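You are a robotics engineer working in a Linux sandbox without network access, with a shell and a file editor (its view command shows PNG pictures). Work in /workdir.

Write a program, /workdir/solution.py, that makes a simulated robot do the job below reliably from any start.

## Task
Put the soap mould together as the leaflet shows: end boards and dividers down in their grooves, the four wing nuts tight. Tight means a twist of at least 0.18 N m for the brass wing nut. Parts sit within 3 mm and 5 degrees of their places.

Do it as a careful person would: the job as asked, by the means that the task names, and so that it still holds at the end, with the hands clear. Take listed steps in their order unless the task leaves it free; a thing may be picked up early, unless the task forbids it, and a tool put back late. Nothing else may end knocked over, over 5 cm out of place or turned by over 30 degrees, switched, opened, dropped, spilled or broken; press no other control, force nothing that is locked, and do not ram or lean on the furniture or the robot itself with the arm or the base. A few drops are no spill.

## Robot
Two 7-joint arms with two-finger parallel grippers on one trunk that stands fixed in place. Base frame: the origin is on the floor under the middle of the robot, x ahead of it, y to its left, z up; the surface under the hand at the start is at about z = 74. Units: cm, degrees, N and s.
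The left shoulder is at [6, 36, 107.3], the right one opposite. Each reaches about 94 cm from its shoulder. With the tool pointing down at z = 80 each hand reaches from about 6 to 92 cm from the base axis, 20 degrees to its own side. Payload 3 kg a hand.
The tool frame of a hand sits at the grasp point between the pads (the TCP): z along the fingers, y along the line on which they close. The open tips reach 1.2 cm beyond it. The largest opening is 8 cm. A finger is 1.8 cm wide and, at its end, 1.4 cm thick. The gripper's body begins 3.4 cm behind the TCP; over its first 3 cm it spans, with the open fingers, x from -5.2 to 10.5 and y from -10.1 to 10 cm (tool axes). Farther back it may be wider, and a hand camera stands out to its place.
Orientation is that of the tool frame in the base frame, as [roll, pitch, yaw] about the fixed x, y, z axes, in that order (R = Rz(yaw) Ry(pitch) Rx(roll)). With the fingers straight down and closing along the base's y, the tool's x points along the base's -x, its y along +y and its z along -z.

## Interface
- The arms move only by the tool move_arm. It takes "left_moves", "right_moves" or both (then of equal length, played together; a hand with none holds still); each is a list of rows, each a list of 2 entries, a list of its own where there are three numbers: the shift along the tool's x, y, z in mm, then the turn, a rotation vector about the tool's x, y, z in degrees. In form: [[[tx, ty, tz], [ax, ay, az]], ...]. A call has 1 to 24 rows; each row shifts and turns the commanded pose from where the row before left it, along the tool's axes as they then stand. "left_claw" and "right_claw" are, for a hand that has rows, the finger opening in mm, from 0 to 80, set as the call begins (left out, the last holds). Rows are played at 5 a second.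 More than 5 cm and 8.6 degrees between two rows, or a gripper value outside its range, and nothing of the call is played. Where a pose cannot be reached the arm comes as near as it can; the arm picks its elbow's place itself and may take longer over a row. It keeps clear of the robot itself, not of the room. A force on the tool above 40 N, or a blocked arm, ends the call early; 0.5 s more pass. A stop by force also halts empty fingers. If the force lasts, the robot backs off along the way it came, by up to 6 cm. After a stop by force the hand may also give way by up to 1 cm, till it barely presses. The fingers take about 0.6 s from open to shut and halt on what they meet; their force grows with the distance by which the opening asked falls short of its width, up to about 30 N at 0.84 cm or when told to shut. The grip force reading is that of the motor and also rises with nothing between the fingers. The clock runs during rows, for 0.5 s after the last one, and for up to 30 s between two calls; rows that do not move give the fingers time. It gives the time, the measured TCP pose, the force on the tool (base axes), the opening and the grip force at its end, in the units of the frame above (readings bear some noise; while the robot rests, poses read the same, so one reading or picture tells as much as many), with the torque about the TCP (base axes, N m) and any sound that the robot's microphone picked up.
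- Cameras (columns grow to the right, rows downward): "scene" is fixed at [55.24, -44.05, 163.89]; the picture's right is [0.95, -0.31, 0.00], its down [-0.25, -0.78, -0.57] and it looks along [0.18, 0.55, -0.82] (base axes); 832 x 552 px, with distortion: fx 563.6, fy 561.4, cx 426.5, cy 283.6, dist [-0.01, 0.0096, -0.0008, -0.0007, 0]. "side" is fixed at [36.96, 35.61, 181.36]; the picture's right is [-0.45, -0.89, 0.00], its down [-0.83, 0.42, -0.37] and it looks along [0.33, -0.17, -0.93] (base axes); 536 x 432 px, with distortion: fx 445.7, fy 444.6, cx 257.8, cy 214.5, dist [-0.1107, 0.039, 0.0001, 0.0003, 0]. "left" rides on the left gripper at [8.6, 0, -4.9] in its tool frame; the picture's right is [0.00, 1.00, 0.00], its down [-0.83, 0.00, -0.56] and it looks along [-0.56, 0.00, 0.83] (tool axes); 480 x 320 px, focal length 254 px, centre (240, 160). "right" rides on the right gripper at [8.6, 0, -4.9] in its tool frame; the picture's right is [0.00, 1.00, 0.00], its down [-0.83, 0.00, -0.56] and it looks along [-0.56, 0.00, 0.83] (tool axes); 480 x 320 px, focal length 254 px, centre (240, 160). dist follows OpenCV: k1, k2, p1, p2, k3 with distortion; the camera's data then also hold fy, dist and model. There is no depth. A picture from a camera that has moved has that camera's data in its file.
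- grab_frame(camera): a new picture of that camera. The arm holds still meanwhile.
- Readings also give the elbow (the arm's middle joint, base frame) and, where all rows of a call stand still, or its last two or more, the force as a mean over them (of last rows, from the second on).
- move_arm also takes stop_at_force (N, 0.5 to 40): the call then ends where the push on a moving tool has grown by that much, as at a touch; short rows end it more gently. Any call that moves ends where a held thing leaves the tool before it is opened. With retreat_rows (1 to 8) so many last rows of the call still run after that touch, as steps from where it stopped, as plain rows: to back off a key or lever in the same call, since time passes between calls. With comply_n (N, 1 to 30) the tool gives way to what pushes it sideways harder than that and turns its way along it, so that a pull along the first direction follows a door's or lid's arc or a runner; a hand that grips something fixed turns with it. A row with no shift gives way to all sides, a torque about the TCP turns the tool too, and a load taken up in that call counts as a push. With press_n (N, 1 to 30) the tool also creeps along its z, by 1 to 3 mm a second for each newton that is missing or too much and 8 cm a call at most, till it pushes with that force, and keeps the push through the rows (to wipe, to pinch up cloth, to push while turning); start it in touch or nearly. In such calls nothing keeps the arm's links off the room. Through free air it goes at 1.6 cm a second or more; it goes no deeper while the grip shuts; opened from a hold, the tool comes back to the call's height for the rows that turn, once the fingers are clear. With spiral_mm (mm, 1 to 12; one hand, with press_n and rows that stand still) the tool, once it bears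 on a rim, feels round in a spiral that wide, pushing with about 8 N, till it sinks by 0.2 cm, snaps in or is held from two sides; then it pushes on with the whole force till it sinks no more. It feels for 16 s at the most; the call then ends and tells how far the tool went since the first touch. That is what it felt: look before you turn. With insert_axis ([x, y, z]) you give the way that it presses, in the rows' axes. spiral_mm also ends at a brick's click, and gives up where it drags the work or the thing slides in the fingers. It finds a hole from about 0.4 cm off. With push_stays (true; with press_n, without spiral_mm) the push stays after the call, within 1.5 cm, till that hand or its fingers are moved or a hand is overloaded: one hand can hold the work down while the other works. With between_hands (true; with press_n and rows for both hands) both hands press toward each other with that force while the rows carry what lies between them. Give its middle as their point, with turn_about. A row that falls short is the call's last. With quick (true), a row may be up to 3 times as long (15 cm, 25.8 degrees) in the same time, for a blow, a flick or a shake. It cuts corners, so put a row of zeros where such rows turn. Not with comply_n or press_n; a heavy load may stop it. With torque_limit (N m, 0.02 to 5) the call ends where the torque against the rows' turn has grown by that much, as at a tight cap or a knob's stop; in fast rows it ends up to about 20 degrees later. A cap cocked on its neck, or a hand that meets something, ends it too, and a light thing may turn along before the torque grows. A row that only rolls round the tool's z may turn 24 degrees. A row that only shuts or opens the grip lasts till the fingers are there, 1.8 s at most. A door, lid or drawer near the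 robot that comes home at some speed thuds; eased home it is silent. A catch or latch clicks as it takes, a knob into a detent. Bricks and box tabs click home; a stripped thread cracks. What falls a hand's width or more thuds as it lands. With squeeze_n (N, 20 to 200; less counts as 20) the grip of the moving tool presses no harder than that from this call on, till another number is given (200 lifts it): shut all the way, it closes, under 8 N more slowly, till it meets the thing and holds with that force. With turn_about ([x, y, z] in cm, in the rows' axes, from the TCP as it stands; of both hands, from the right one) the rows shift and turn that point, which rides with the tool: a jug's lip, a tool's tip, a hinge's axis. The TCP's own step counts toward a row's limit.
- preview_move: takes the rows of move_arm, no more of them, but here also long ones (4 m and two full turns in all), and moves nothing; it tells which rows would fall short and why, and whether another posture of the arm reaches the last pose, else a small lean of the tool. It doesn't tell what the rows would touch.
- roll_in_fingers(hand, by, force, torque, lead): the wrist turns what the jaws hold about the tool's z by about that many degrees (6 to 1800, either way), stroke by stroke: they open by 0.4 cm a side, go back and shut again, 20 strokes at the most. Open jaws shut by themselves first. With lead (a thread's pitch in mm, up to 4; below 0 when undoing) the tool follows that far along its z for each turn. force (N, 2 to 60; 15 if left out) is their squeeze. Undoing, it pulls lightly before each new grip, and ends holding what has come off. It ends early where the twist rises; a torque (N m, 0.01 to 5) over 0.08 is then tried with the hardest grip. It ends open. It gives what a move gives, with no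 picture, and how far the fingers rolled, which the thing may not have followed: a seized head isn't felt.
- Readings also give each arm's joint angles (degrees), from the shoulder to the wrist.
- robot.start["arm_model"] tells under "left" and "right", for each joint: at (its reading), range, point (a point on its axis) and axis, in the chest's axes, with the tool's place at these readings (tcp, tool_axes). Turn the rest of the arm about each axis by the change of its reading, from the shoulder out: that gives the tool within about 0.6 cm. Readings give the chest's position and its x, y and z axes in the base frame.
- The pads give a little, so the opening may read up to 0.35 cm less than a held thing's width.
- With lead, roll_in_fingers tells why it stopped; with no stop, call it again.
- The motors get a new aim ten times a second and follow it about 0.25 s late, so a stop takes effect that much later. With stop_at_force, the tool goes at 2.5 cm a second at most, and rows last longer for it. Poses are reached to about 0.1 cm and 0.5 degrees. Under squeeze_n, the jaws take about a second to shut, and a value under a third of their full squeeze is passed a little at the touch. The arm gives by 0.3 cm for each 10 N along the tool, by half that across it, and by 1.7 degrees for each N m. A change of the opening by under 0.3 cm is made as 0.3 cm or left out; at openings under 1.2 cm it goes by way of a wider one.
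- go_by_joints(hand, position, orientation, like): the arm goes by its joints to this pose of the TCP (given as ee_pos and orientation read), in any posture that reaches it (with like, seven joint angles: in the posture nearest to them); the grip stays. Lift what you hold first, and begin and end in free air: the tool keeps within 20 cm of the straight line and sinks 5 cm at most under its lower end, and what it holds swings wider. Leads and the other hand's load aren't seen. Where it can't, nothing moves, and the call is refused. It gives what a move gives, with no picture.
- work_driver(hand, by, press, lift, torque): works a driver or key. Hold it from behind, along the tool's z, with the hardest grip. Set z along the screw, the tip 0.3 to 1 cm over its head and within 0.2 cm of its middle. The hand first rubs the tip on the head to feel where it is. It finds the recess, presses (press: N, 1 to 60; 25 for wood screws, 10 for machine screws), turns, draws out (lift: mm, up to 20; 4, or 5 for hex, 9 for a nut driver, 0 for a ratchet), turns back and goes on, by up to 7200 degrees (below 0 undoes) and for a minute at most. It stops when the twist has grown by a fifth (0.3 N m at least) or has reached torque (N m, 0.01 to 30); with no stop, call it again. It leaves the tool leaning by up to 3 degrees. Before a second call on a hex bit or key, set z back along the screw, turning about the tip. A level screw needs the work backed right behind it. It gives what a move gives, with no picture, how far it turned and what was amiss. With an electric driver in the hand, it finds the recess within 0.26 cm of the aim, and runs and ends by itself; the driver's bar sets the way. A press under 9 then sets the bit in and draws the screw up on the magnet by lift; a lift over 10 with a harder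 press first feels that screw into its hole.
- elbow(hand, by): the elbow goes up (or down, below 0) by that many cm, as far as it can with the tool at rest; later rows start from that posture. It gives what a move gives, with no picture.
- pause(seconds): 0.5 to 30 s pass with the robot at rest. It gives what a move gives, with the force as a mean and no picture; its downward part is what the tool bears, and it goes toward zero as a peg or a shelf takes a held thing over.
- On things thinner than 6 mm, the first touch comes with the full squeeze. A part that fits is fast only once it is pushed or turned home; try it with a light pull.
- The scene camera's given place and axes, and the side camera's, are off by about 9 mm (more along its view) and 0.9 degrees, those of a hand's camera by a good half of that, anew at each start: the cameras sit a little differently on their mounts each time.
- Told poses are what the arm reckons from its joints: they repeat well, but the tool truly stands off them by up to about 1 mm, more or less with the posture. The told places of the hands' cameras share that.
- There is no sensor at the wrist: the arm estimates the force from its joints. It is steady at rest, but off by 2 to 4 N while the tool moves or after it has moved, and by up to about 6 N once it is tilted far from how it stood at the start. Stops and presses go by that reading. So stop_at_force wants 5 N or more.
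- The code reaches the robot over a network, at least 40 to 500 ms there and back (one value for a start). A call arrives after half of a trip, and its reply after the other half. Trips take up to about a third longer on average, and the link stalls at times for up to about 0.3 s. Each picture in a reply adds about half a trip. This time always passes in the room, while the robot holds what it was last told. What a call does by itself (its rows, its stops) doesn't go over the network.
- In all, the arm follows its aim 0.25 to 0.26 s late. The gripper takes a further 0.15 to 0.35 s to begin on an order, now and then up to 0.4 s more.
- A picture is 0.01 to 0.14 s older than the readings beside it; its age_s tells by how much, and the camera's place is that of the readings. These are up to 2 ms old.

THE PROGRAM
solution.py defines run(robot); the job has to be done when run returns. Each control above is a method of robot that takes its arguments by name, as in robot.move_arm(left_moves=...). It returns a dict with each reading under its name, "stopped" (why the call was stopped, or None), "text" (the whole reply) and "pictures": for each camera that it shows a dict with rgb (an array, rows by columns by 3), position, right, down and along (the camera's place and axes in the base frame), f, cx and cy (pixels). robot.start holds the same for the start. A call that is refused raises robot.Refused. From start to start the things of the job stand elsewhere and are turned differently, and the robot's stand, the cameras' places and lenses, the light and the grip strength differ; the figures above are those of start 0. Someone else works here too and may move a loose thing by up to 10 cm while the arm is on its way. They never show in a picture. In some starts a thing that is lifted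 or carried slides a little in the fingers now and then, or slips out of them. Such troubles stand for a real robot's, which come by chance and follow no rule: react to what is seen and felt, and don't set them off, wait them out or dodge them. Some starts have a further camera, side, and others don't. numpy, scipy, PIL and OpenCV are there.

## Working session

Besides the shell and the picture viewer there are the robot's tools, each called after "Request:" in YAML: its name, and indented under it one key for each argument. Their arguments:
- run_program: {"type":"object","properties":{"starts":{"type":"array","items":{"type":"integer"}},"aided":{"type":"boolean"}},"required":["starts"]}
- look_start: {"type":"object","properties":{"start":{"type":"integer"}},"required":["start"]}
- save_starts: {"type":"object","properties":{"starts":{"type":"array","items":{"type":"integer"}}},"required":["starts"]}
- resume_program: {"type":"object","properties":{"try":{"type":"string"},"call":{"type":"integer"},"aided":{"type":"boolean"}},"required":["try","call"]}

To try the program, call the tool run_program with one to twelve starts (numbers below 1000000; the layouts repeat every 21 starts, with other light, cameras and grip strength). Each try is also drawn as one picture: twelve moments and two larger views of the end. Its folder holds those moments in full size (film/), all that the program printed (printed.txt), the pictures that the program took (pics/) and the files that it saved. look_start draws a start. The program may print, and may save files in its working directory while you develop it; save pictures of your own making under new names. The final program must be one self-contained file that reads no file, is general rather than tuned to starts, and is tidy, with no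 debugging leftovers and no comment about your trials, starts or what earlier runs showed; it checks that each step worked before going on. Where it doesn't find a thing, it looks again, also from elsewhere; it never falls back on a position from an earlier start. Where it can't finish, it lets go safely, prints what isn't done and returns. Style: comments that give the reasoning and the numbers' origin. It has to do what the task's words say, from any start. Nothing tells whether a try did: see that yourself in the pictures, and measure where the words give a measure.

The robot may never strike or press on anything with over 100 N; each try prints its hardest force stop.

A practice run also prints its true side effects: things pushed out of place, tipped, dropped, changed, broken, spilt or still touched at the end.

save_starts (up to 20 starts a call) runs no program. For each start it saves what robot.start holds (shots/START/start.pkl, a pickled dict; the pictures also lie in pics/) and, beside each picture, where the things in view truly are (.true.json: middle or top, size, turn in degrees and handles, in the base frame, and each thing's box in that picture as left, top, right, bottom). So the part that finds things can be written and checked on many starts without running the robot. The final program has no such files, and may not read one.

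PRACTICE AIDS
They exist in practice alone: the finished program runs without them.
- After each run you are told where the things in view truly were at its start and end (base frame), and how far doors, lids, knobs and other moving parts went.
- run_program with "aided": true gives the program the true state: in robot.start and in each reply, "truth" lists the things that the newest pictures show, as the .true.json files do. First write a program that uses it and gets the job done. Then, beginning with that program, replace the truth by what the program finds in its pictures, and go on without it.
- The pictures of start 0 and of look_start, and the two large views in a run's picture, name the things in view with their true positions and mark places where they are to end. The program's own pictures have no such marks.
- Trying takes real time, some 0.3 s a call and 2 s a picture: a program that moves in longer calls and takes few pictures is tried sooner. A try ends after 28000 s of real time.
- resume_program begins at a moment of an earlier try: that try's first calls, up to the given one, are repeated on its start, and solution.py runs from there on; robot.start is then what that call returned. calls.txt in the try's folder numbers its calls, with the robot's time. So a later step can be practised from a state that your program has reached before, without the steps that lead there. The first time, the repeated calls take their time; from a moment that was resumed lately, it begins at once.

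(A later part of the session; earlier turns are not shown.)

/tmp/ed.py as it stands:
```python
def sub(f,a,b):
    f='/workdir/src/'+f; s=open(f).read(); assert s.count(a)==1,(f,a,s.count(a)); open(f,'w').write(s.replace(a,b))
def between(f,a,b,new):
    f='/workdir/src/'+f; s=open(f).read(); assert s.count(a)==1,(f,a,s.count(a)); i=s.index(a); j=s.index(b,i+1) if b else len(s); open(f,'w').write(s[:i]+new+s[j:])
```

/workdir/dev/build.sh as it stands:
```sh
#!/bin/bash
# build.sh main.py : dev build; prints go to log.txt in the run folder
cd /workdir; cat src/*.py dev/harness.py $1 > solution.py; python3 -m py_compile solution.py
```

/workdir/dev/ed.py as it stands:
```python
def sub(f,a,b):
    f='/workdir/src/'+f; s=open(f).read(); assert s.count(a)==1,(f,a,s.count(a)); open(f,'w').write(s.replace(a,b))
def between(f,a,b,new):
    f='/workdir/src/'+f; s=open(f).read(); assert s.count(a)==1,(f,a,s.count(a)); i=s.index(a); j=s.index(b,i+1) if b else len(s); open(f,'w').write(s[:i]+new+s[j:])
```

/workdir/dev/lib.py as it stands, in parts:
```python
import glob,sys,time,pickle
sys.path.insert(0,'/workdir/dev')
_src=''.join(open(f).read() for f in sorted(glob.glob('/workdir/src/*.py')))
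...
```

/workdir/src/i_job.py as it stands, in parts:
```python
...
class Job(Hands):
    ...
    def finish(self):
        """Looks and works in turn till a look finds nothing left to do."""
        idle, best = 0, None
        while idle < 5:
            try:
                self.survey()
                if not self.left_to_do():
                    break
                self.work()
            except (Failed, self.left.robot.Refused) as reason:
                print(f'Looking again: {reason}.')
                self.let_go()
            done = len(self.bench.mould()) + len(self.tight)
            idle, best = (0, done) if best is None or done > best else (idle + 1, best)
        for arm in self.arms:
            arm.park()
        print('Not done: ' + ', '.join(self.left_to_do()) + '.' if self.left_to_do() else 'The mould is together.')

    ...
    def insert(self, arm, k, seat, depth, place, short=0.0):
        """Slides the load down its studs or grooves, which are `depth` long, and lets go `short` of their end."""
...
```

```bash
cd /workdir && grep -n "^==\|Looking\|^survey\|fit wing nut  \|add wing nut" runs/047_start43/log.txt | grep -v "insert_boards\|mount_sides\|0\.[0-9]* 0\.[0-9]* 0\.[0-9]* 0\.[0-9]* 0\.[0-9]* 0\.[0-9]* 0" | cut -c1-150 | head -90
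```

```text
1:== survey 770 t=0 []
33:  add wing nut [ 57.68 -18.98  82.45] [0.07 0.09 0.08 0.1  0.11 0.1  0.12 0.1  0.06 0.09 0.1  0.09]
37:  add wing nut [56.59 19.06 75.13] [0.39 0.3  0.33 0.9  0.25]
38:survey 809 took 10.4 [('base', None, [61.8, -6.2, 77.9]), ('side', 0, [66.6, -6.0, 78.4]), ('side', 1, [57.1, -6.4, 78.4]), ('divider', 1, [62.1, -
42:== fit_nuts 809 t=1397.1 []
43:== move_nut 809 t=1397.1 ['wing nut']
44:== take 809 t=1397.1 ['left', 'wing nut']
46:    fit wing nut  share 1.00 [56.57 19.19 76.14] r[   0.    -0.  -175.5] d[-0.02  0.13 -0.02] [-0.   -0.    0.17]
52:Looking again: the left arm did not get to [76.  18.  77.3]: stopped in row 9 (left hand): the held thing left the tool; the commanded pose is now 
53:== let_go 816 t=1421.7 []
56:== survey 820 t=1425.2 []
87:  add wing nut [ 67.06 -18.8   82.08] [0.44 0.44 0.44 0.4  0.4  0.4  0.38 0.41 0.5  0.94 0.94 0.84]
88:  add wing nut [ 57.56 -19.07  82.3 ] [0.09 0.09 0.08 0.1  0.1  0.1  0.11 0.13 0.07 0.07 0.08 0.09]
92:  add wing nut [58.17 18.57 75.13] [0.33 0.32 0.32 0.92 0.25]
93:survey 860 took 10.2 [('base', None, [61.8, -6.2, 77.9]), ('side', 0, [66.5, -6.0, 78.4]), ('side', 1, [57.1, -6.4, 78.4]), ('divider', 1, [62.1, -
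97:== fit_nuts 860 t=1481.7 []
98:== move_nut 860 t=1481.7 ['wing nut']
99:== take 860 t=1481.7 ['left', 'wing nut']
101:    fit wing nut  share 0.99 [58.13 18.67 76.14] r[   0.     -0.   -155.35] d[-0.04  0.11 -0.02] [0.   0.   0.62]
113:    fit wing nut  share 0.25 [76.03 18.42 75.01] r[ 65.32 -11.32 -17.43] d[ 0.1   1.5  -0.01] [  0.     0.   -13.82]
114:    fit wing nut  share 0.30 [76.21 18.33 74.76] r[   4.78 -120.15 -106.78] d[ 0.29  1.49 -0.01] [ 0.  -0.  22.4]
115:    fit wing nut  share 0.31 [76.18 18.43 74.76] r[-18.   127.63 117.83] d[ 0.27  1.6  -0.01] [0.  0.  9.9]
116:    fit wing nut  share 0.97 [76.03 17.93 76.05] r[ 0.   -0.   -5.86] d[0.01 0.06 0.  ] [ 0.    0.   -0.02]
117:    fit wing nut  share 0.24 [76.18 18.74 74.  ] r[  0.     0.   137.16] d[0.16 0.87 0.  ] [  0.   0. -37.]
118:  add wing nut [76.03 17.93 75.03] [0.25 0.3  0.31 0.97 0.24]
119:== move_nut 874 t=1516.0 ['wing nut']
120:== take 874 t=1516.0 ['left', 'wing nut']
123:    fit wing nut  share 1.00 [75.99 18.06 76.05] r[ 0.   -0.   -5.93] d[-0.05  0.12  0.  ] [-0.   -0.   -0.07]
136:    fit wing nut  share 0.99 [75.94 18.13 75.02] r[   1.52  -97.21 -149.69] d[-0.09 -0.8  -0.  ] [-0.    0.    1.97]
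137:    fit wing nut  share 0.78 [75.88 18.26 74.76] r[95.01 -6.7  12.1 ] d[-0.15 -0.75 -0.01] [-0.    0.    4.11]
138:    fit wing nut  share 0.80 [76.   18.27 74.76] r[94.65  9.7  -9.34] d[-0.03 -0.74 -0.01] [-0.   -0.   -0.13]
139:    fit wing nut  share 0.22 [76.04 16.97 76.04] r[  0.    0.  174.8] d[ 0.01 -1.   -0.01] [ 0.   -0.   -5.03]
140:    fit wing nut  share 0.30 [76.42 17.18 74.  ] r[ 0.    0.   -5.85] d[ 0.39 -0.79  0.  ] [ 0.    0.   -5.68]
141:  add wing nut [75.97 17.19 74.61] [0.99 0.78 0.8  0.22 0.3 ]
142:== move_nut 892 t=1545.8 ['wing nut']
143:== take 892 t=1545.8 ['left', 'wing nut']
145:    fit wing nut  share 0.91 [75.98 18.17 75.03] r[   1.5   -97.23 -149.72] d[0.04 0.04 0.01] [-0.   -0.   -0.03]
157:    fit wing nut  share 0.85 [75.98 16.96 75.04] r[65.99  1.42  2.18] d[-0.02 -0.01  0.01] [0.   0.   0.46]
158:    fit wing nut  share 0.79 [75.92 16.95 74.78] r[ -15.64 -127.01 -116.82] d[-0.08  0.06  0.01] [ 0.   -0.   -4.04]
159:    fit wing nut  share 0.76 [76.04 16.95 74.78] r[-21.24 128.43 119.16] d[0.04 0.06 0.01] [-0.    0.    4.79]
160:    fit wing nut  share 0.55 [75.93 18.31 76.07] r[0.   0.   2.24] d[-0.04  0.38  0.02] [-0.   -0.    0.25]
161:    fit wing nut  share 0.29 [75.86 18.87 73.98] r[  -0.     -0.   -176.48] d[-0.11  0.94 -0.02] [0.   0.   1.53]
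162:  add wing nut [75.94 17.89 74.62] [0.85 0.79 0.76 0.55 0.29]
163:== move_nut 906 t=1569.3 ['wing nut']
164:== take 906 t=1569.3 ['left', 'wing nut']
167:    fit wing nut  share 0.94 [75.97 16.88 75.06] r[65.99  1.17  1.8 ] d[-0.01 -0.08  0.02] [ 0.   -0.   -0.42]
173:Looking again: the left arm did not get to [76.  19.  78.1]: stopped in row 4 (left hand): the held thing left the tool; the commanded pose is now
174:== let_go 916 t=1586.5 []
177:== survey 920 t=1589.6 []
209:  add wing nut [ 57.49 -19.04  82.35] [0.08 0.09 0.09 0.1  0.12 0.09 0.11 0.09 0.1  0.08 0.09 0.11]
210:  add wing nut [66.13  6.69 82.12] [0.55 0.47 0.46 0.41 0.38 0.4  0.4  0.39 0.41 0.77 0.96 0.97]
213:  add wing nut [62.95 12.57 75.09] [0.52 0.52 0.51 0.9  0.41]
214:survey 959 took 10.3 [('base', None, [61.8, -6.2, 78.0]), ('side', 0, [66.6, -6.0, 78.4]), ('side', 1, [57.1, -6.4, 78.4]), ('divider', 1, [62.2, 
218:== fit_nuts 959 t=1644.0 []
219:== move_nut 959 t=1644.0 ['wing nut']
220:== take 959 t=1644.0 ['left', 'wing nut']
223:    fit wing nut  share 1.00 [62.98 12.67 76.12] r[0.   0.   0.61] d[ 0.03  0.1  -0.  ] [ 0.   -0.    0.78]
236:    fit wing nut  share 0.99 [75.89 17.97 75.02] r[  9.6   92.48 142.4 ] d[-0.09 -1.03 -0.  ] [ -0.     0.   -11.78]
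237:    fit wing nut  share 0.77 [75.85 18.11 74.76] r[ 93.35 -17.67   1.94] d[-0.13 -0.97 -0.01] [-0.    0.   -9.37]
238:    fit wing nut  share 0.79 [75.96 18.09 74.76] r[ 95.62  -1.36 -19.43] d[-0.01 -1.   -0.01] [  0.    -0.   -13.55]
239:    fit wing nut  share 0.38 [75.78 17.65 76.05] r[   0.     -0.   -168.27] d[-0.19 -0.39 -0.  ] [ 0.   0.  11.8]
240:    fit wing nut  share 0.28 [75.71 17.56 74.  ] r[0.   0.   9.36] d[-0.26 -0.48  0.  ] [0.   0.   9.43]
241:  add wing nut [75.7  17.05 74.61] [0.99 0.77 0.79 0.38 0.28]
242:== move_nut 976 t=1682.0 ['wing nut']
243:== take 976 t=1682.0 ['left', 'wing nut']
245:    fit wing nut  share 0.84 [75.91 18.02 75.03] r[  9.67  92.43 142.34] d[0.02 0.05 0.  ] [-0.   -0.   -0.09]
257:    fit wing nut  share 0.85 [75.81 17.15 75.03] r[ 65.75  -6.87 -10.58] d[-0.02  0.02  0.01] [ 0.   -0.    0.18]
258:    fit wing nut  share 0.75 [75.75 17.15 74.78] r[ 32.04 126.57 119.55] d[-0.06  0.11  0.01] [ 0.   0.  -4.3]
259:    fit wing nut  share 0.75 [75.87 17.12 74.78] r[ -4.95 123.77 111.88] d[0.06 0.08 0.01] [ 0.   -0.    4.69]
260:    fit wing nut  share 0.55 [76.1  18.48 76.07] r[  0.    -0.   -11.31] d[0.07 0.41 0.02] [0.   0.   0.81]
261:    fit wing nut  share 0.22 [76.33 18.95 74.  ] r[  0.     0.   165.11] d[ 0.3   0.88 -0.  ] [ 0.    0.   -2.78]
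262:  add wing nut [76.   18.06 74.62] [0.85 0.75 0.75 0.55 0.22]
263:== move_nut 990 t=1705.3 ['wing nut']
264:== take 990 t=1705.3 ['left', 'wing nut']
267:    fit wing nut  share 0.92 [75.77 17.11 75.06] r[ 65.73  -7.17 -11.04] d[-0.03 -0.04  0.02] [ 0.   -0.   -0.52]
280:    fit wing nut  share 0.24 [75.75 19.58 75.03] r[   9.42  -92.59 -142.57] d[-0.2   0.69 -0.  ] [ 0.    0.   11.71]
281:    fit wing nut  share 0.24 [75.47 19.57 74.78] r[ 93.19 -18.47   1.2 ] d[-0.48  0.59  0.  ] [ -0.    -0.   -10.33]
282:    fit wing nut  share 0.28 [75.6  19.59 74.77] r[91.88 24.25  4.23] d[-0.35  0.61  0.  ] [-0.   -0.   17.66]
283:    fit wing nut  share 0.63 [75.62 19.12 76.05] r[   0.     -0.   -175.48] d[-0.33  1.19 -0.  ] [0.   0.   4.61]
284:    fit wing nut  share 0.90 [75.6  19.11 73.98] r[0.   0.   4.48] d[-0.35  1.18 -0.02] [0.   0.   4.57]
285:  add wing nut [75.6  19.11 75.01] [0.24 0.24 0.28 0.63 0.9 ]
286:== slide 1007 t=1730.5 ['left']
299:== move_nut 1020 t=1754.2 ['wing nut']
300:== make_room 1020 t=1754.2 ['wing nut']
301:== slide 1020 t=1754.2 ['left']
316:== move_nut 1034 t=1774.3 ['wing nut']
317:== take 1034 t=1774.3 ['left', 'wing nut']
319:    fit wing nut  share 0.99 [75.62 19.1  73.98] r[0.   0.   4.74] d[ 0.01 -0.01 -0.  ] [0.   0.   0.26]
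325:Looking again: the left arm did not get to [78.  26.  77.8]: stopped in row 10 (left hand): the held thing left the tool; the commanded pose is no
326:== let_go 1042 t=1789.9 []
```

```bash
cd /workdir && python3 - <<'E'
import sys; sys.path.insert(0,'/workdir/dev')
from ed import *
sub('i_job.py','while idle < 5:','while idle < 10:')
E
cat dev/x2.py; dev/build.sh dev/x2.py
```

```text
def run(robot):
    job=begin(robot)
    try: job.finish()
    except Exception: print(traceback.format_exc()[-500:])
```

Request:
run_program:
  starts: [83]

```text
start 83: the program ran to its end; ended at 1400 s after 773 calls; force stops 0; side effects: none; picture: runs/048_start83/film.png
truly, at the start (base frame, cm): mould base middle [73.9, -5.5, 77.8], turned 6.0 degrees; mould side middle [75.5, 34.1, 76.6], turned 0.0 degrees; mould side middle [71.2, 51.2, 76.6], turned -104.0 degrees; end board middle [70.3, -24.2, 77.4], turned -92.0 degrees; mould divider middle [70.2, -28.2, 78.3], turned -92.0 degrees; mould divider middle [70.0, -32.2, 78.3], turned -92.0 degrees; mould divider middle [69.9, -36.1, 78.3], turned -92.0 degrees; mould divider middle [69.8, -40.1, 78.3], turned -92.0 degrees; end board middle [69.7, -44.1, 77.4], turned -92.0 degrees; brass wing nut middle [84.0, 16.8, 74.6], turned 160.0 degrees; brass wing nut middle [88.0, 25.4, 74.6], turned -31.0 degrees; brass wing nut middle [88.0, 8.3, 74.6], turned -41.0 degrees; brass wing nut middle [79.8, 28.3, 74.6], turned 35.0 degrees; slotted block middle [70.0, -34.1, 75.2], turned -92.0 degrees
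truly, at the end (base frame, cm): mould base middle [61.2, 3.1, 77.8], turned 83.0 degrees; mould side middle [56.5, 3.7, 78.4], turned -97.0 degrees; mould side middle [65.9, 2.5, 78.4], turned 83.0 degrees; end board middle [62.5, 13.3, 78.4], turned -98.0 degrees; mould divider middle [61.9, 9.0, 79.3], turned -98.0 degrees; mould divider middle [61.4, 5.1, 79.3], turned -98.0 degrees; mould divider middle [60.9, 1.1, 79.3], turned -98.0 degrees; mould divider middle [60.4, -2.8, 79.3], turned -98.0 degrees; end board middle [59.9, -7.1, 78.4], turned -98.0 degrees; brass wing nut middle [58.1, 16.4, 82.0], turned -94.0 degrees; brass wing nut middle [64.2, -10.2, 82.0], turned -113.0 degrees; brass wing nut middle [54.9, -9.1, 82.0], turned -117.0 degrees; brass wing nut middle [67.4, 15.2, 82.0], turned -94.0 degrees; slotted block middle [70.0, -33.9, 75.2], turned -92.0 degrees
Looking again: the left arm did not get to [64.9 30.5 78.1]: stopped in row 5 (left hand): the held thing left the tool; the commanded pose is now the measured one. (372)
The mould is together. (773)
```

```bash
cd /workdir && cat src/c_view.py src/d_shapes.py | sed '/^def cast/,$d'
```

```text
# ---------------------------------------------------------------- pictures
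MATERIALS = ('beech top', 'board top', 'brass', 'filled')


class Camera:
    """What differs from start to start in a hand camera: its seat and its colour cast."""

    def __init__(self):
        self.offset, self.seated = Pose(), False
        self.white = np.ones(3, np.float32)

    def calibrate(self, views):
        """Finds the seat at which the table's grain lines up between the views.

        Returns the number of patches that then agree to a pixel.
        """
        # Most of what the views show is the grey table.
        colour = np.median(np.concatenate([v.rgb[v.over_table()] for v in views]), 0)
        self.white = (colour / colour.mean()).astype(np.float32)
        origins, axes = np.array([v.told.p for v in views]), np.array([v.told.R for v in views])
        x = np.zeros(6)
        # The seat is off by up to 1.5 cm, so two views differ by up to 3 cm at first.
        for reach, scales in ((3.0, (8.0, 3.0, 1.0)), (0.5, (1.0, 0.5)), (0.4, (0.5,))):
            index, rays = self.matches(views, reach)
            if len(index) < 30:
                return 0

            def misfit(x):
                origin = origins[index] + axes[index] @ x[:3]
                ray = np.einsum('nkij,nkj->nki', axes[index], rays @ turn(x[3:]).T)
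                depth = (TABLE - origin[..., 2]) / ray[..., 2]
                hit = origin + depth[..., None] * ray
                return (hit[:, 0, :2] - hit[:, 1, :2]) * views[0].f / depth.mean(1, keepdims=True)

            for scale in np.repeat(scales, 3):
                weight = 1 / (1 + (misfit(x) ** 2).sum(1, keepdims=True) / scale ** 2)
                x = least_squares(lambda x: (weight * misfit(x)).ravel(), x, max_nfev=3).x
            self.offset = Pose(x[:3], turn(x[3:]))
        self.seated = True
        for view in views:
            del view.clear
        return int((np.linalg.norm(misfit(x), axis=1) < 1.0).sum())

    @staticmethod
    def matches(views, reach, cell=0.125, patch=40):
        """Pairs of views and the two rays on which they see one patch of bare table."""
        grid = Grid(cell)
        grains = []
        for view in views:
            bare = cv2.erode(np.float32(is_grey(view.colours) & view.clear), np.ones((7, 7)))
            grey = np.log(view.colours.mean(2) + 0.06) * bare
            fine, coarse = (cv2.GaussianBlur(grey, (0, 0), s) / (cv2.GaussianBlur(bare, (0, 0), s) + 1e-4)
                            for s in (0.8, 5.0))
            grain = np.dstack([np.clip(fine - coarse, -0.05, 0.05) * bare, bare])
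            grains.append(view.sample(grain, grid.points(TABLE)))
        pad = int(reach / cell)
        index, rays = [], []
        for row in range(pad, grid.shape[0] - patch - pad, patch):
            for column in range(pad, grid.shape[1] - patch - pad, patch):
                inner = np.s_[row:row + patch, column:column + patch]
                outer = np.s_[row - pad:row + patch + pad, column - pad:column + patch + pad]
                middle = grid.point(np.array([row, column]) + (patch - 1) / 2, TABLE)
                seeing = [k for k, grain in enumerate(grains) if grain[inner][..., 1].mean() > 0.7]
                for i, j in itertools.combinations(seeing, 2):
                    score = cv2.matchTemplate(grains[j][outer][..., 0], grains[i][inner][..., 0],
                                              cv2.TM_CCOEFF_NORMED)
                    peak = np.array(np.unravel_index(score.argmax(), score.shape))
                    if score.max() < 0.2 or peak.min() == 0 or peak.max() == 2 * pad:
                        continue
                    r, c = peak
                    shift = peak - pad + [vertex(*score[r - 1:r + 2, c]), vertex(*score[r, c - 1:c + 2])]
                    places = middle, middle + np.append(cell * shift, 0)
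                    index.append((i, j))
                    rays.append([views[k].rays(views[k].project(p)) for k, p in zip((i, j), places)])
        return np.array(index), np.array(rays)


def is_grey(colours):
    red, _, blue = np.moveaxis(cv2.GaussianBlur(colours, (0, 0), 1.5), -1, 0)
    return (np.abs(red - blue) < 0.06 * (red + blue)) & (red > 0.3 * np.median(red))


def ramp(values, zero, one):
    return np.clip((values - zero) / (one - zero), 0, 1)


def vertex(before, at, after):
    """Where the parabola through three samples peaks, from the middle one."""
    return 0.5 * (after - before) / np.maximum(2 * at - before - after, 1e-9)


class Grid:
    """Cells over the table; rows run along x and columns along y."""

    LOW, HIGH = np.array([46.0, -62.0]), np.array([112.0, 88.0])

    def __init__(self, cell):
        self.cell = cell
        self.shape = tuple(((self.HIGH - self.LOW) / cell).astype(int))
        self.xy = self.LOW + cell * np.moveaxis(np.indices(self.shape, np.float32), 0, -1)

    def point(self, index, z):
        return np.append(self.LOW + self.cell * np.asarray(index), z)

    def cells(self, points):
        return np.clip(np.round((points[..., :2] - self.LOW) / self.cell), 0, np.array(self.shape) - 1).astype(np.int32)

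    def points(self, z):
        return np.dstack([self.xy, np.full(self.shape, z)])


def finger_solids(opening):
    """Corner points, in the tool frame, of each finger's pad and of its link."""
    pad = [(0.0, 1.25), (1.4, 1.25), (0.0, -0.75), (1.55, -0.75)]
    link = [(0.8, -0.6), (1.6, -0.6), (1.9, -3.5), (3.6, -3.5)]
    return [np.array([[x, side * (opening / 2 + y), z] for x in (-0.95, 0.95) for y, z in outline])
            for side in (1, -1) for outline in (pad, link)]


class View:
    def __init__(self, picture, camera, opening):
        self.rgb, self.camera, self.opening = picture['rgb'], camera, opening
        u, _, vt = np.linalg.svd(np.array([picture['right'], picture['down'], picture['along']]).T)
        self.told = Pose(picture['position'], u @ vt)
        self.tool = self.told @ MOUNT.inverse()
        self.f = picture['f']
        # OpenCV counts from the middle of the first pixel.
        self.centre = np.array([picture['cx'], picture['cy']]) - 0.5
        self.size = np.array(self.rgb.shape[1::-1])

    @property
    def pose(self):
        return self.told @ self.camera.offset

    def rays(self, pixels):
        return np.concatenate([(pixels - self.centre) / self.f, np.ones(pixels.shape[:-1] + (1,))], -1)

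    def on_plane(self, rays, z):
        pose = self.pose
        rays = rays @ pose.R.T
        return pose.p + rays * ((z - pose.p[2]) / np.minimum(rays[..., 2:], -1e-3))

    def project(self, points):
        local = self.pose.inverse()(points)
        return self.centre + self.f * local[..., :2] / np.maximum(local[..., 2:], 0.5)

    def sample(self, image, points):
        """The image's values at a 2D array of places; zero outside the picture."""
        return cv2.remap(image, self.project(points).astype(np.float32), None, cv2.INTER_LINEAR)

    @cached_property
    def colours(self):
        """White-balanced, with the bare table at 1 whatever the exposure."""
        colours = self.rgb / self.camera.white
        table = colours[is_grey(colours) & self.over_table()]
        # The exposure puts the table at 100 to 180; 130 stands in where little of it shows.
        return colours / np.float32(np.median(table) if len(table) > 3000 else 130)

    @cached_property
    def materials(self):
        """For each pixel, how surely it shows each of MATERIALS; and last, whether it is clear."""
        colours = cv2.GaussianBlur(self.colours, (0, 0), 0.7)
        red, green, blue = np.moveaxis(colours, -1, 0)
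        # The limits lie between the ranges measured on the parts: yellow is 0 on the table,
        # 0.06 to 0.18 on walnut, 0.2 to 0.28 on beech and over 0.3 on brass.
        light, yellow, warm = colours.mean(2), (green - blue) / (red + 0.1), (red - green) / (red + 0.1)
        beech_top = ramp(light, 0.85, 1.05) * ramp(yellow, 0.1, 0.16) * ramp(yellow, 0.38, 0.32)
        board_top = np.maximum(beech_top, ramp(light, 1.15, 1.5))
        brass = ramp(yellow, 0.17, 0.31)
        filled = np.maximum(ramp(warm, 0.05, 0.12), ramp(light, 1.25, 1.45))
        return np.dstack([beech_top, board_top, brass, filled, np.ones_like(red)]) * self.clear[..., None]

    def over_table(self):
        """The pixels that point at the middle of the table, in front of the leaflet."""
        pixels = np.stack(np.meshgrid(*map(np.arange, self.size)), -1)
        x, y, _ = np.moveaxis(self.on_plane(self.rays(pixels), TABLE), -1, 0)
        return self.clear & (x > 62) & (x < 93) & (y > -48) & (y < 62)

    @cached_property
    def clear(self):
        """The pixels that the fingers leave free."""
        mask = np.ones(self.rgb.shape[:2], np.uint8)
        for corners in finger_solids(self.opening):
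            outline = cv2.convexHull(np.round(self.project(self.tool(corners))).astype(np.int32))
            cv2.fillConvexPoly(mask, outline, 0)
        # Until the camera's seat is known, the fingers may stand 30 pixels off.
        return cv2.erode(mask, np.ones((5, 5) if self.camera.seated else (61, 61))) > 0


# ---------------------------------------------------------------- models of the parts
# A look is [red, green, blue, is brass], of a top face and of a flank: medians over
# white-balanced pictures, with the table at 1. Steel mirrors too much to have one.
TABLE_LOOK = np.array([1.0, 1.0, 1.0, 0.0])
BEECH = ([1.65, 1.26, 0.86, 0], [0.83, 0.59, 0.36, 0])
WALNUT = ([0.65, 0.44, 0.34, 0], [0.28, 0.18, 0.13, 0])
WHITE = ([1.95, 1.84, 1.77, 0], [0.81, 0.75, 0.71, 0])
HOLE = ([0.26, 0.15, 0.05, 0],) * 2
BRASS = ([0.94, 0.63, 0.19, 1],) * 2
STEEL = ([np.nan] * 4,) * 2


def rectangle(x0, x1, y0, y1):
    return np.array([[x0, y0], [x1, y0], [x1, y1], [x0, y1]])


def circle(x, y, radius, corners=12):
    angle = np.arange(corners) * 2 * np.pi / corners
    return np.c_[x + radius * np.cos(angle), y + radius * np.sin(angle)]


def patch(corner, first, second, spacing):
    """Points over a parallelogram."""
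    u, v = (np.linspace(0, 1, int(np.linalg.norm(side) / spacing) + 2) for side in (first, second))
    return (np.array(corner) + u[:, None, None] * first + v[:, None] * second).reshape(-1, 3)


def prism(outline, low, high, axis=2, upper=None):
    """The two rings of corners of an outline that is drawn out along an axis."""
    upper = outline if upper is None else upper
    return np.array([np.insert(np.array(ring, float), axis, level, 1) for ring, level in ((outline, low), (upper, high))])


def box(size):
    return prism(rectangle(-size[0] / 2, size[0] / 2, -size[1] / 2, size[1] / 2), 0, size[2])


class Shape:
    """Convex solids with their looks, and points along the edges that a picture may show."""

    def __init__(self, name, solids, outlines, spacing=0.3):
        self.name = name
        self.corners = [rings.reshape(-1, 3) for rings, _ in solids]
        self.planes = [np.unique(ConvexHull(c).equations.round(6), axis=0) for c in self.corners]
        self.looks = [np.array(look, float) for _, look in solids]
        every = np.concatenate(self.corners)
        self.low, self.high = every.min(0), every.max(0)
        self.middle = (self.low + self.high) / 2
        points, tangents = [], []
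        for lower, upper in outlines:
            starts = np.concatenate([lower, upper, lower])
            ends = np.concatenate([np.roll(lower, 1, 0), np.roll(upper, 1, 0), upper])
            for a, b in zip(starts, ends):
                length = np.linalg.norm(b - a)
                # Long edges get fewer points a cm, so that the short ones count too.
                count = int(np.ceil(np.sqrt(length * 0.5) / spacing)) if length > 0.1 else 0
                points += [a + (b - a) * (k + 1) / (count + 1) for k in range(count)]
                tangents += [(b - a) / length] * count
        self.points, self.tangents = np.array(points), np.array(tangents)


def base_shape():
    studs = [(prism(circle(x, y, STUD_RADIUS, 8), 0, STUD_HEIGHT), STEEL)
             for x in (-STUD_X, STUD_X) for y in (-STUD_Y, STUD_Y)]
    # It stands on 2 mm feet, and its bevelled edges show 1 mm inside its faces.
    slab = box(BASE_SIZE)
    slab[:, :, 2] = [[0.3], [BASE_SIZE[2] - 0.1]]
    return Shape('base', [(slab, WALNUT)] + studs, [slab], 0.15)


def side_shape():
    """Grooves on its +y face."""
    length, width, height = SIDE_SIZE
    face, back = width / 2, width / 2 - GROOVE_DEPTH
    walls = [x + s * w / 2 for x, w in zip(GROOVE_X, GROOVE_WIDTH) for s in (-1, 1)]
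    lands = np.reshape([-length / 2] + walls + [length / 2], (-1, 2))
    outline = [(length / 2, -face), (-length / 2, -face)]
    for x0, x1 in lands:
        outline += [(x0, back), (x0, face), (x1, face), (x1, back)]
    del outline[2], outline[-1]
    solids = [rectangle(-length / 2, length / 2, -face, back)] + [rectangle(*x, back - 0.01, face) for x in lands]
    holes = [prism(circle(x, 0, HOLE_RADIUS), height - 0.01, height + 0.002) for x in (-STUD_X, STUD_X)]
    return Shape('side', [(prism(s, 0, height), BEECH) for s in solids] + [(hole, HOLE) for hole in holes],
                 [prism(outline, 0, height)] + holes)


def divider_shape():
    thickness, width, height = DIVIDER_SIZE
    half, tab, top = width / 2, TAB_WIDTH / 2, height + TAB_HEIGHT
    outline = [(-half, 0), (half, 0), (half, height), (tab, height), (tab, top), (-tab, top), (-tab, height), (-half, height)]
    slabs = [prism(o, -thickness / 2, thickness / 2, 0)
             for o in (rectangle(-half, half, 0, height), rectangle(-tab, tab, height - 0.01, top), outline)]
    return Shape('divider', [(slab, WHITE) for slab in slabs[:2]], slabs[2:], 0.15)


def nut_shape():
    wing = np.array([(0.7, 0.25), (1.4, 0.65), (1.9, 1.4), (1.75, 1.9), (1.4, 2.05), (1.0, 1.9), (0.62, 1.0)])
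    solids = [prism(circle(0, 0, 0.8, 16), 0, 1.0, upper=circle(0, 0, 0.63, 16))]
    solids += [prism(wing * [side, 1], -0.17, 0.17, 1) for side in (1, -1)]
    return Shape('wing nut', [(solid, BRASS) for solid in solids], solids, 0.2)


BASE, SIDE, DIVIDER, NUT = base_shape(), side_shape(), divider_shape(), nut_shape()
END = Shape('end board', [(box(END_SIZE), BEECH)], [box(END_SIZE)], 0.15)
BLOCK = Shape('slotted block', [(box(BLOCK_SIZE), WALNUT)], [box(BLOCK_SIZE)], 0.15)
BOARDS = (END, DIVIDER, DIVIDER, DIVIDER, DIVIDER, END)


def lying_nut(x, y, yaw, rest=NUT_RESTS[0]):
    """A nut on its side; x, y is under its middle."""
    lean, roll, height = rest
    R = turn([0, 0, yaw]) @ turn([lean, 0, 0]) @ turn([0, 0, roll])
    return Pose(np.array([x, y, TABLE + height]) - R @ [0, 0, 1.05], R)


class Thing:
    """A part and where it is: in the base frame, or in the tool frame of the hand that holds it."""

    def __init__(self, shape, pose):
        self.shape, self.pose = shape, pose
        self.holder = None  # the name of the hand that holds it
        self.seat = None  # the number of its place in the mould, once it is there
        self.racked = False  # whether it stands in a slot of the block

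    def seen_from(self, view):
        return view.tool @ self.pose if self.holder else self.pose

    def solids(self):
        return [self.pose(corners) for corners in self.shape.corners]

    @property
    def middle(self):
        return self.pose(self.shape.middle)


def place_together(things, pose):
    """Gives the first thing this pose; the others keep their places on it."""
    change = pose @ things[0].pose.inverse()
    for thing in things:
        thing.pose = change @ thing.pose
```

```bash
cd /workdir && cat src/e_find.py; awk 'length>125 {print FILENAME": "FNR": "length}' src/*.py; grep -n "print(" src/*.py | cut -c1-120; python3 -m pyflakes --version 2>/dev/null
```

```text
# ---------------------------------------------------------------- finding the parts
def evidence(views, material, z, grid, hidden_by=()):
    """From -1 to 1 for each cell: do the views show that material there, at height z?"""
    points, channel = grid.points(z), MATERIALS.index(material)
    total = 0
    for view in views:
        image = np.ascontiguousarray(view.materials[..., [channel, -1]])
        for thing in hidden_by:
            for corners in thing.shape.corners:
                pixels = view.project(thing.seen_from(view)(corners))
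                cv2.fillConvexPoly(image, cv2.convexHull(np.round(pixels).astype(np.int32)), (0, 0))
        total = total + view.sample(image, points)
    return np.float32((2 * total[..., 0] - total[..., 1]) / (total[..., 1] + 0.1))


def coverage(views, material, points):
    """The share of these points at which the views show that material."""
    total = sum(view.sample(view.materials[..., [MATERIALS.index(material), -1]], points[None]).sum((0, 1))
                for view in views)
    return total[0] / (total[1] + 0.1)


def candidates(solids, place, seen, grid, band, yaws, count):
    """The best places on a map for the outline of some solids, as (score, pose); scores go up to 1.

    The material should fill the outline and be missing from a band around it.
    """
    corners = np.concatenate(solids)
    radius = int((np.linalg.norm(place(0, 0, 0)(corners)[:, :2], axis=1).max() + band) / grid.cell) + 2
    best, best_yaw = np.full(grid.shape, -np.inf), np.zeros(grid.shape)
    for yaw in yaws:
        fine = np.zeros((4 * (2 * radius + 1),) * 2, np.uint8)
        for solid in solids:
            cells = 4 * (place(0, 0, yaw)(solid)[:, 1::-1] / grid.cell + radius + 0.5) - 0.5
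            cv2.fillConvexPoly(fine, cv2.convexHull(np.round(cells).astype(np.int32)), 1)
        away = cv2.distanceTransform(1 - fine, cv2.DIST_L2, 3) * grid.cell / 4
        around = np.float32((away > 0.25 * band) & (away < band))
        kernel = cv2.resize(np.float32(0.6 * fine / fine.sum() - 0.4 * around / around.sum()),
                            (2 * radius + 1,) * 2, interpolation=cv2.INTER_AREA) * 16
        score = cv2.filter2D(seen, -1, kernel, borderType=cv2.BORDER_CONSTANT)
        best_yaw[score > best] = yaw
        best = np.maximum(best, score)
    found = []
    for _ in range(count):
        index = np.unravel_index(best.argmax(), grid.shape)
        pose = place(*grid.xy[index], best_yaw[index])
        found.append((best[index], pose))
        # The next place has to lie clear of this one.
        local = pose.inverse()(grid.points(pose(corners)[:, 2].mean()))
        best[np.linalg.norm(local - np.clip(local, corners.min(0), corners.max(0)), axis=-1) < band] = -np.inf
    return found


def resembles(colours, shape):
    """How well colours go with a board at all, and whether they are too light for anything but a divider."""
    red, green, blue = np.moveaxis(colours, -1, 0)
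    light, yellow = colours.mean(-1), (green - blue) / (red + 0.1)
    if shape is END:
        return np.array([ramp(yellow, 0.14, 0.19) * ramp(yellow, 0.42, 0.36) * ramp(light, 0.25, 0.35)] * 2)
    grey = ramp((red - blue) / (red + blue + 0.01), 0.22, 0.16) * ramp(light, 0.25, 0.4)
    return np.array([grey, grey * ramp(light, 1.25, 1.45)])


def unexplained(views, shape, scene, points, known_ground):
    """For each of a 3D array of places, the views that show a board's colour there where the
    scene has none, less twice those that show another colour."""
    total, flat = 0, points.reshape(len(points), -1, 3)
    for view in views:
        camera = view.pose
        rays = view.rays(np.stack(np.meshgrid(*map(np.arange, view.size)), -1)[::2, ::2]) @ camera.R.T
        depth, look = cast(camera.p, rays.reshape(-1, 3), [(thing.shape, thing.pose) for thing in scene])
        depth, look = depth.reshape(rays.shape[:2]), np.nan_to_num(look[:, :3], nan=1.9).reshape(rays.shape)
        seen = resembles(cv2.GaussianBlur(view.colours, (0, 0), 0.8)[::2, ::2], shape)
        new = (seen * (1 - resembles(look, shape))).max(0) * known_ground(camera.p + rays * depth[..., None])
        image = np.dstack([(new - 2 * (1 - seen[0])) * view.clear[::2, ::2], depth]).astype(np.float32)
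        votes, met = np.moveaxis(cv2.remap(image, np.float32(view.project(flat) / 2), None, cv2.INTER_LINEAR), -1, 0)
        ahead = (flat - camera.p) @ camera.R[:, 2]
        total = total + votes * (ahead > 3) * (ahead < met + 0.3)
    return total.reshape(points.shape[:-1])


def plate_poses(shape, votes, corner, cell, count=8):
    """The poses at which a board gathers most votes, by letting random guesses breed."""
    rng, middle = np.random.default_rng(0), shape.middle
    points = patch(shape.low * [0, 1, 1] - [0, 0.6, 0.6], [0, shape.high[1] * 2 + 1.2, 0], [0, 0, shape.high[2] + 1.2], 0.9)
    inner = np.any([(points @ planes[:, :3].T + planes[:, 3] < 0).all(1) for planes in shape.planes], 0)
    around = np.clip(votes, 0, None)

    def score(p, R):
        index = np.moveaxis((p[:, None] + (points - middle) @ R.transpose(0, 2, 1) - corner) / cell, -1, 0)
        return (ndimage.map_coordinates(votes, index[..., inner], order=1, cval=-4).mean(1)
                - 0.3 * ndimage.map_coordinates(around, index[..., ~inner], order=1).mean(1))
    weight = around.ravel() ** 3 + 1e-9
    p = corner + cell * np.transpose(np.unravel_index(rng.choice(votes.size, 20000, p=weight / weight.sum()), votes.shape))
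    R = Rotation.random(len(p), random_state=0).as_matrix()
    best = np.argsort(-score(p, R))[:150]
    p, R = p[best], R[best]
    for size in np.geomspace(1.0, 0.1, 24):
        steps = size * rng.normal(size=(len(p), 30, 6)) * (np.arange(30) > 0)[:, None]
        p = (p[:, None] + 0.7 * steps[..., :3]).reshape(-1, 3)
        R = turn(14 * steps[..., 3:].reshape(-1, 3)) @ np.repeat(R, 30, 0)
        scores = score(p, R).reshape(-1, 30)
        best = scores.argmax(1) + 30 * np.arange(len(scores))
        p, R = p[best], R[best]
    poses, taken = [], []
    for k in np.argsort(-scores.max(1)):
        pose = Pose(p[k] - R[k] @ middle, R[k])
        outline = pose(np.concatenate(shape.corners))
        if len(poses) < count and scores[k].max() > 0.15 and all(cdist(outline, other).min(1).max() > 1.2 for other in taken):
            poses.append(pose)
            taken.append(outline)
    return poses


def edge_offsets(view, thing, scene, reach):
    """Where the picture shows the model's edges, within `reach` cm of where they are expected.

    Returns the edge points that should show, their offsets in pixels (nan if none
    was found) and how each offset grows as its point shifts in the base frame.
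    """
    camera, pose = view.pose, thing.seen_from(view)
    points = pose(thing.shape.points)
    pixels, depth = view.project(points), camera.inverse()(points)[:, 2]
    along = view.project(points + 0.01 * thing.shape.tangents @ pose.R.T) - pixels
    column, row = np.clip(np.round(pixels).astype(int), 0, view.size - 1).T
    index = np.flatnonzero((depth > 3) & (pixels > 3).all(1) & (pixels < view.size - 4).all(1)
                           & view.clear[row, column] & (np.linalg.norm(along, axis=1) * depth > 0.002 * view.f))
    pixels, depth, along = pixels[index], depth[index], unit(along[index])
    across = along[:, ::-1] * [-1, 1]

    # An edge counts if nothing hides it and the models promise a clean step in colour across it.
    beside = view.rays(pixels + np.array([-1.5, -0.2, 0.2, 1.5])[:, None, None] * across) @ camera.R.T
    met, looks = cast(camera.p, beside.reshape(-1, 3), [(t.shape, t.seen_from(view)) for t in scene])
    met, looks = met.reshape(4, -1)[1:3] - depth, looks.reshape(4, -1, 4)
    step, wide = looks[2] - looks[1], looks[3] - looks[0]
    size, cue = np.linalg.norm(step[:, :3], axis=1), unit(step[:, :3])
    # Brass is dull or dazzling by turns; its cue is the yellow beyond that of the background.
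    brass = np.abs(step[:, 3]) > 0.5
    red, green, blue, _ = np.where(step[:, 3:] > 0, looks[1], looks[2]).T
    cue[brass] = (step[:, 3:] * np.c_[(blue - green) / red, np.ones_like(red), -np.ones_like(red)])[brass]
    size[brass] = 0.25
    # The hand's shadow changes the looks of what it holds, so there any step will do.
    shaded = bool(thing.holder) and thing.shape is not NUT
    useful = ((met.max(0) > -0.15) & (met.min(0) > -0.6) & (met.min(0) < 0.6)
              & (brass | (size > (0.15 if shaded else 0.6))) & (np.linalg.norm(step - wide, axis=1) < 0.5 * size))
    index, pixels, depth, along, across, size, cue = (
        a[useful] for a in (index, pixels, depth, along, across, size, cue))
    if not len(index):
        return index, np.zeros(0), np.zeros((0, 3))

    span = np.clip(reach * view.f / depth, 2.5, 30)
    shifts = np.arange(-int(2 * span.max()) - 6, int(2 * span.max()) + 7) / 2
    line = pixels[:, None] + shifts[:, None] * across[:, None]
    profile = sum(cv2.remap(view.colours, np.float32(line + k * along[:, None]), None, cv2.INTER_CUBIC,
                            borderMode=cv2.BORDER_REPLICATE) for k in (-1, 0, 1)) / 3
    slope = 2 * ndimage.gaussian_filter1d(profile, 1.8, axis=1, order=1)
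    slope = np.linalg.norm(slope, axis=2) if shaded else np.einsum('nkc,nc->nk', slope, cue)
    # Blur spreads a step over 3 to 5 pixels; a slope of a third of that still counts.
    is_peak = (slope == ndimage.maximum_filter1d(slope, 3, axis=1)) & (slope > (0.025 if shaded else 0.08 * size[:, None]))
    merit = is_peak * slope * np.clip(1 - (shifts / span[:, None]) ** 2, 0, 1)
    rows, peak = np.arange(len(index)), np.clip(merit.argmax(1), 1, len(shifts) - 2)
    offsets = shifts[peak] + vertex(*(slope[rows, peak + k] for k in (-1, 0, 1))) / 2
    offsets[merit.max(1) <= 0] = np.nan
    sight = view.rays(pixels)[:, :2]
    growth = np.c_[across, -(across * sight).sum(1)] * (view.f / depth)[:, None]
    return index, offsets, growth @ camera.R.T


# How far a thing may be off in x, y, z and about these axes, in the frame that its pose is given in.
STANDING = (1.0, 1.0, 0.05, 0.0, 0.0, 6.0)
SEATED = (0.2, 0.2, 0.3, 0.5, 0.5, 3.0)
ANYHOW = (1.0, 1.0, 1.0, 15.0, 15.0, 15.0)
IN_SLOT = (0.5, 0.5, 0.05, 0.5, 0.5, 2.0)
SEARCHING, TRACKING = (1.5, 0.8, 0.4, 0.2), (0.5, 0.25, 0.15)


def fit(things, views, scene, freedom=STANDING, reaches=TRACKING):
    """Moves the things, as one, till their edges meet those in the views.

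    Returns the share of the expected edge points that are then met.
    """
    first = things[0]
    scene = [t for t in scene if t not in things] + things
    scale = np.r_[freedom[:3], np.radians(freedom[3:])]
    moved, share = np.zeros(6), 0.0
    for reach in reaches:
        # A held thing pivots between the pads.
        pivot = np.zeros(3) if first.holder else first.middle
        rows, offsets = [], []
        for view, thing in itertools.product(views, things):
            index, offset, growth = edge_offsets(view, thing, scene, reach)
            growth = growth @ view.tool.R if first.holder else growth
            rows.append(np.c_[growth, np.cross(thing.pose(thing.shape.points[index]) - pivot, growth)])
            offsets.append(offset)
        rows, offsets = np.concatenate(rows), np.concatenate(offsets)
        found = np.isfinite(offsets)
        if found.sum() < 8:
            return 0.0
        J, offsets, step = rows[found] * scale, offsets[found], np.zeros(6)
        for tolerance in np.geomspace(max(1.0, np.median(np.abs(offsets)) * 2), 0.7, 6):
            weight = 1 / (1 + ((offsets - J @ step) / tolerance) ** 2)
            step = np.linalg.solve(J.T @ (weight[:, None] * J) + np.eye(6), J.T @ (weight * offsets) - moved)
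        moved += step
        R = turn(np.degrees((step * scale)[3:]))
        for thing in things:
            thing.pose = Pose(pivot + (step * scale)[:3] - R @ pivot, R) @ thing.pose
        # An edge is met within a pixel and a half, or within a mm where that is more.
        slack = np.maximum(1.5, 0.1 * np.linalg.norm(rows[found, :3], axis=1))
        share = (np.abs(offsets - J @ step) < slack).sum() / max(len(found), 20)
    return share
src/d_shapes.py: 92: 126
src/e_find.py: 111: 126
src/f_bench.py: 219: 126
src/f_bench.py: 238: 128
src/g_plan.py: 116: 130
src/h_job.py: 75: 128
src/h_job.py: 165: 135
src/i_job.py: 35: 131
src/i_job.py: 105: 132
src/i_job.py: 175: 128
src/i_job.py: 224: 131
src/i_job.py: 243: 131
src/i_job.py: 271: 128
src/i_job.py: 396: 126
src/i_job.py: 421: 127
src/f_bench.py:123:        print('  add', shape.name, best.middle, np.round(shares, 2))
src/f_bench.py:146:            print('  base', pose.p, np.round(shares, 2))
src/h_job.py:165:        print('    slid', thing.shape.name, round(share, 2), np.abs(change(corners) - corners).max(0), 
src/h_job.py:216:                    print(f'Letting go here: {reason}.')
src/h_job.py:233:            print('    line_up', error)
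src/i_job.py:96:                print(f'Looking again: {reason}.')
src/i_job.py:102:        print('Not done: ' + ', '.join(self.left_to_do()) + '.' if self.left_to_do() else 'The mould is
src/i_job.py:353:        print('    sunk', sunk)
src/i_job.py:458:            print('    sank', before - tool.p[2])
src/i_job.py:505:            print('    twist', twist, free)
```

```bash
cd /workdir && cat dev/slips.py; python3 dev/slips.py '0[34][2-8]' | cut -c1-200 | tail -42
```

```text
import glob,re,sys
for f in sorted(glob.glob('/workdir/runs/%s*/log.txt'%sys.argv[1])):
    L=open(f).read().split('\n'); what=''; last=''
    for i,l in enumerate(L):
        if l.startswith('== take'): what=l.split('[')[1]
        if 'grip<close_on' in l: last=re.search(r'p\[(.*?)\]',l).group(1); t0=float(l.split()[1][1:])
        if 'held thing left' in l and l[0].isdigit():
            print(f.split('/')[-2],l.split()[0],what[1:2],what.split(',')[1][2:-2],l.split()[3],l.split()[4],re.search(r'row \d+',l).group(0),'dt',round(float(l.split()[1][1:])-t0,1),'from',' '.join(last.split()),'at',' '.join(re.search(r'p\[(.*?)\]',l).group(1).split()))
        if 'slipped out' in l: print(f.split('/')[-2],l)
033_start21 162 r divider travel<over_mould n14 row 4 dt 1.9 from 73.63 -20.37 81.13 at 73.61 -20.33 89.28
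033_start21 230 r divider travel<over_mould n14 row 4 dt 1.8 from 71.86 -16.7 81.08 at 71.86 -16.68 88.67
033_start24 288 l wing nut travel<put_down n34 row 4 dt 1.8 from 78.26 11.54 75.29 at 78.21 11.6 82.37
033_start24 446 l wing nut travel<put_down n21 row 5 dt 2.1 from 89.46 14.72 75.89 at 89.37 14.64 85.3
033_start24 573 l wing nut travel<let_go n23 row 4 dt 9.2 from 63. 32.44 75.64 at 77.96 29.11 83.35
033_start34 263 l wing nut travel<over_mould n33 row 6 dt 1.8 from 77.18 21.14 75.82 at 76.56 21.1 85.7
036_start34 430 l wing nut travel<put_down n13 row 5 dt 2.1 from 79.56 29.07 75.32 at 76.99 29.98 85.34
037_start19 121 r divider run<<module> n8 row 4 dt 1.9 from 80.78 -15.27 81.24 at 80.71 -15.3 88.23
037_start4 131 r divider run<<module> n9 row 4 dt 1.4 from 73.72 -21.22 81.15 at 73.79 -21.25 89.81
038_start42 518 l wing nut travel<find_mould n19 row 11 dt 29.2 from 75.92 30.51 75.8 at 61.09 6. 92.3
038_start43 220 l wing nut travel<put_down n30 row 24 dt 5.4 from 76.88 34.33 75.64 at 74.58 30.01 85.3
038_start43 403 l wing nut travel<over_mould n11 row 10 dt 2.7 from 73.97 28.42 75.79 at 58.8 16.86 86.05
038_start43 454 l wing nut travel<put_down n21 row 17 dt 4.0 from 71.3 48.53 75.66 at 66.3 34.66 85.45
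038_start46 351 l wing nut travel<put_down n34 row 5 dt 2.1 from 70.32 32.15 75.6 at 70.37 32.18 85.27
038_start52 464 l wing nut travel<put_down n30 row 6 dt 2.2 from 73.99 32.31 75.74 at 74.27 32.05 85.49
038_start61 200 r divider travel<over_mould n15 row 6 dt 2.2 from 80.82 -15.13 81.15 at 77.06 -9.74 90.23
038_start61 290 l wing nut travel<put_down n18 row 18 dt 4.6 from 77.43 30.28 75.37 at 75.98 30.41 77.34
038_start61 Looking again: the wing nut slipped out of the fingers.
038_start61 342 l wing nut travel<put_down n24 row 6 dt 1.8 from 76.01 30.53 75.64 at 75.07 30.92 85.4
042_start1 400 r end board travel<put_down n13 row 4 dt 1.9 from 67.96 -24. 78.58 at 67.94 -24.08 86.08
042_start1 475 r end board travel<put_down n13 row 7 dt 2.3 from 67.98 -23.99 78.53 at 67.95 -24. 90.87
042_start1 525 r end board travel<put_down n35 row 5 dt 1.9 from 67.94 -28.58 78.56 at 67.96 -28.53 88.72
047_start43 816 l wing nut travel<put_down n34 row 9 dt 2.3 from 56.53 19.17 75.32 at 59.58 19.04 85.7
047_start43 916 l wing nut travel<put_down n31 row 4 dt 6.8 from 75.9 18.25 75.61 at 75.93 18.81 90.11
047_start43 1042 l wing nut travel<put_down n13 row 10 dt 2.7 from 75.65 19.17 75.82 at 78.04 26.01 82.98
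048_start83 372 l wing nut travel<put_down n35 row 5 dt 1.8 from 64.47 29.87 75.61 at 64.47 29.87 86.72
```

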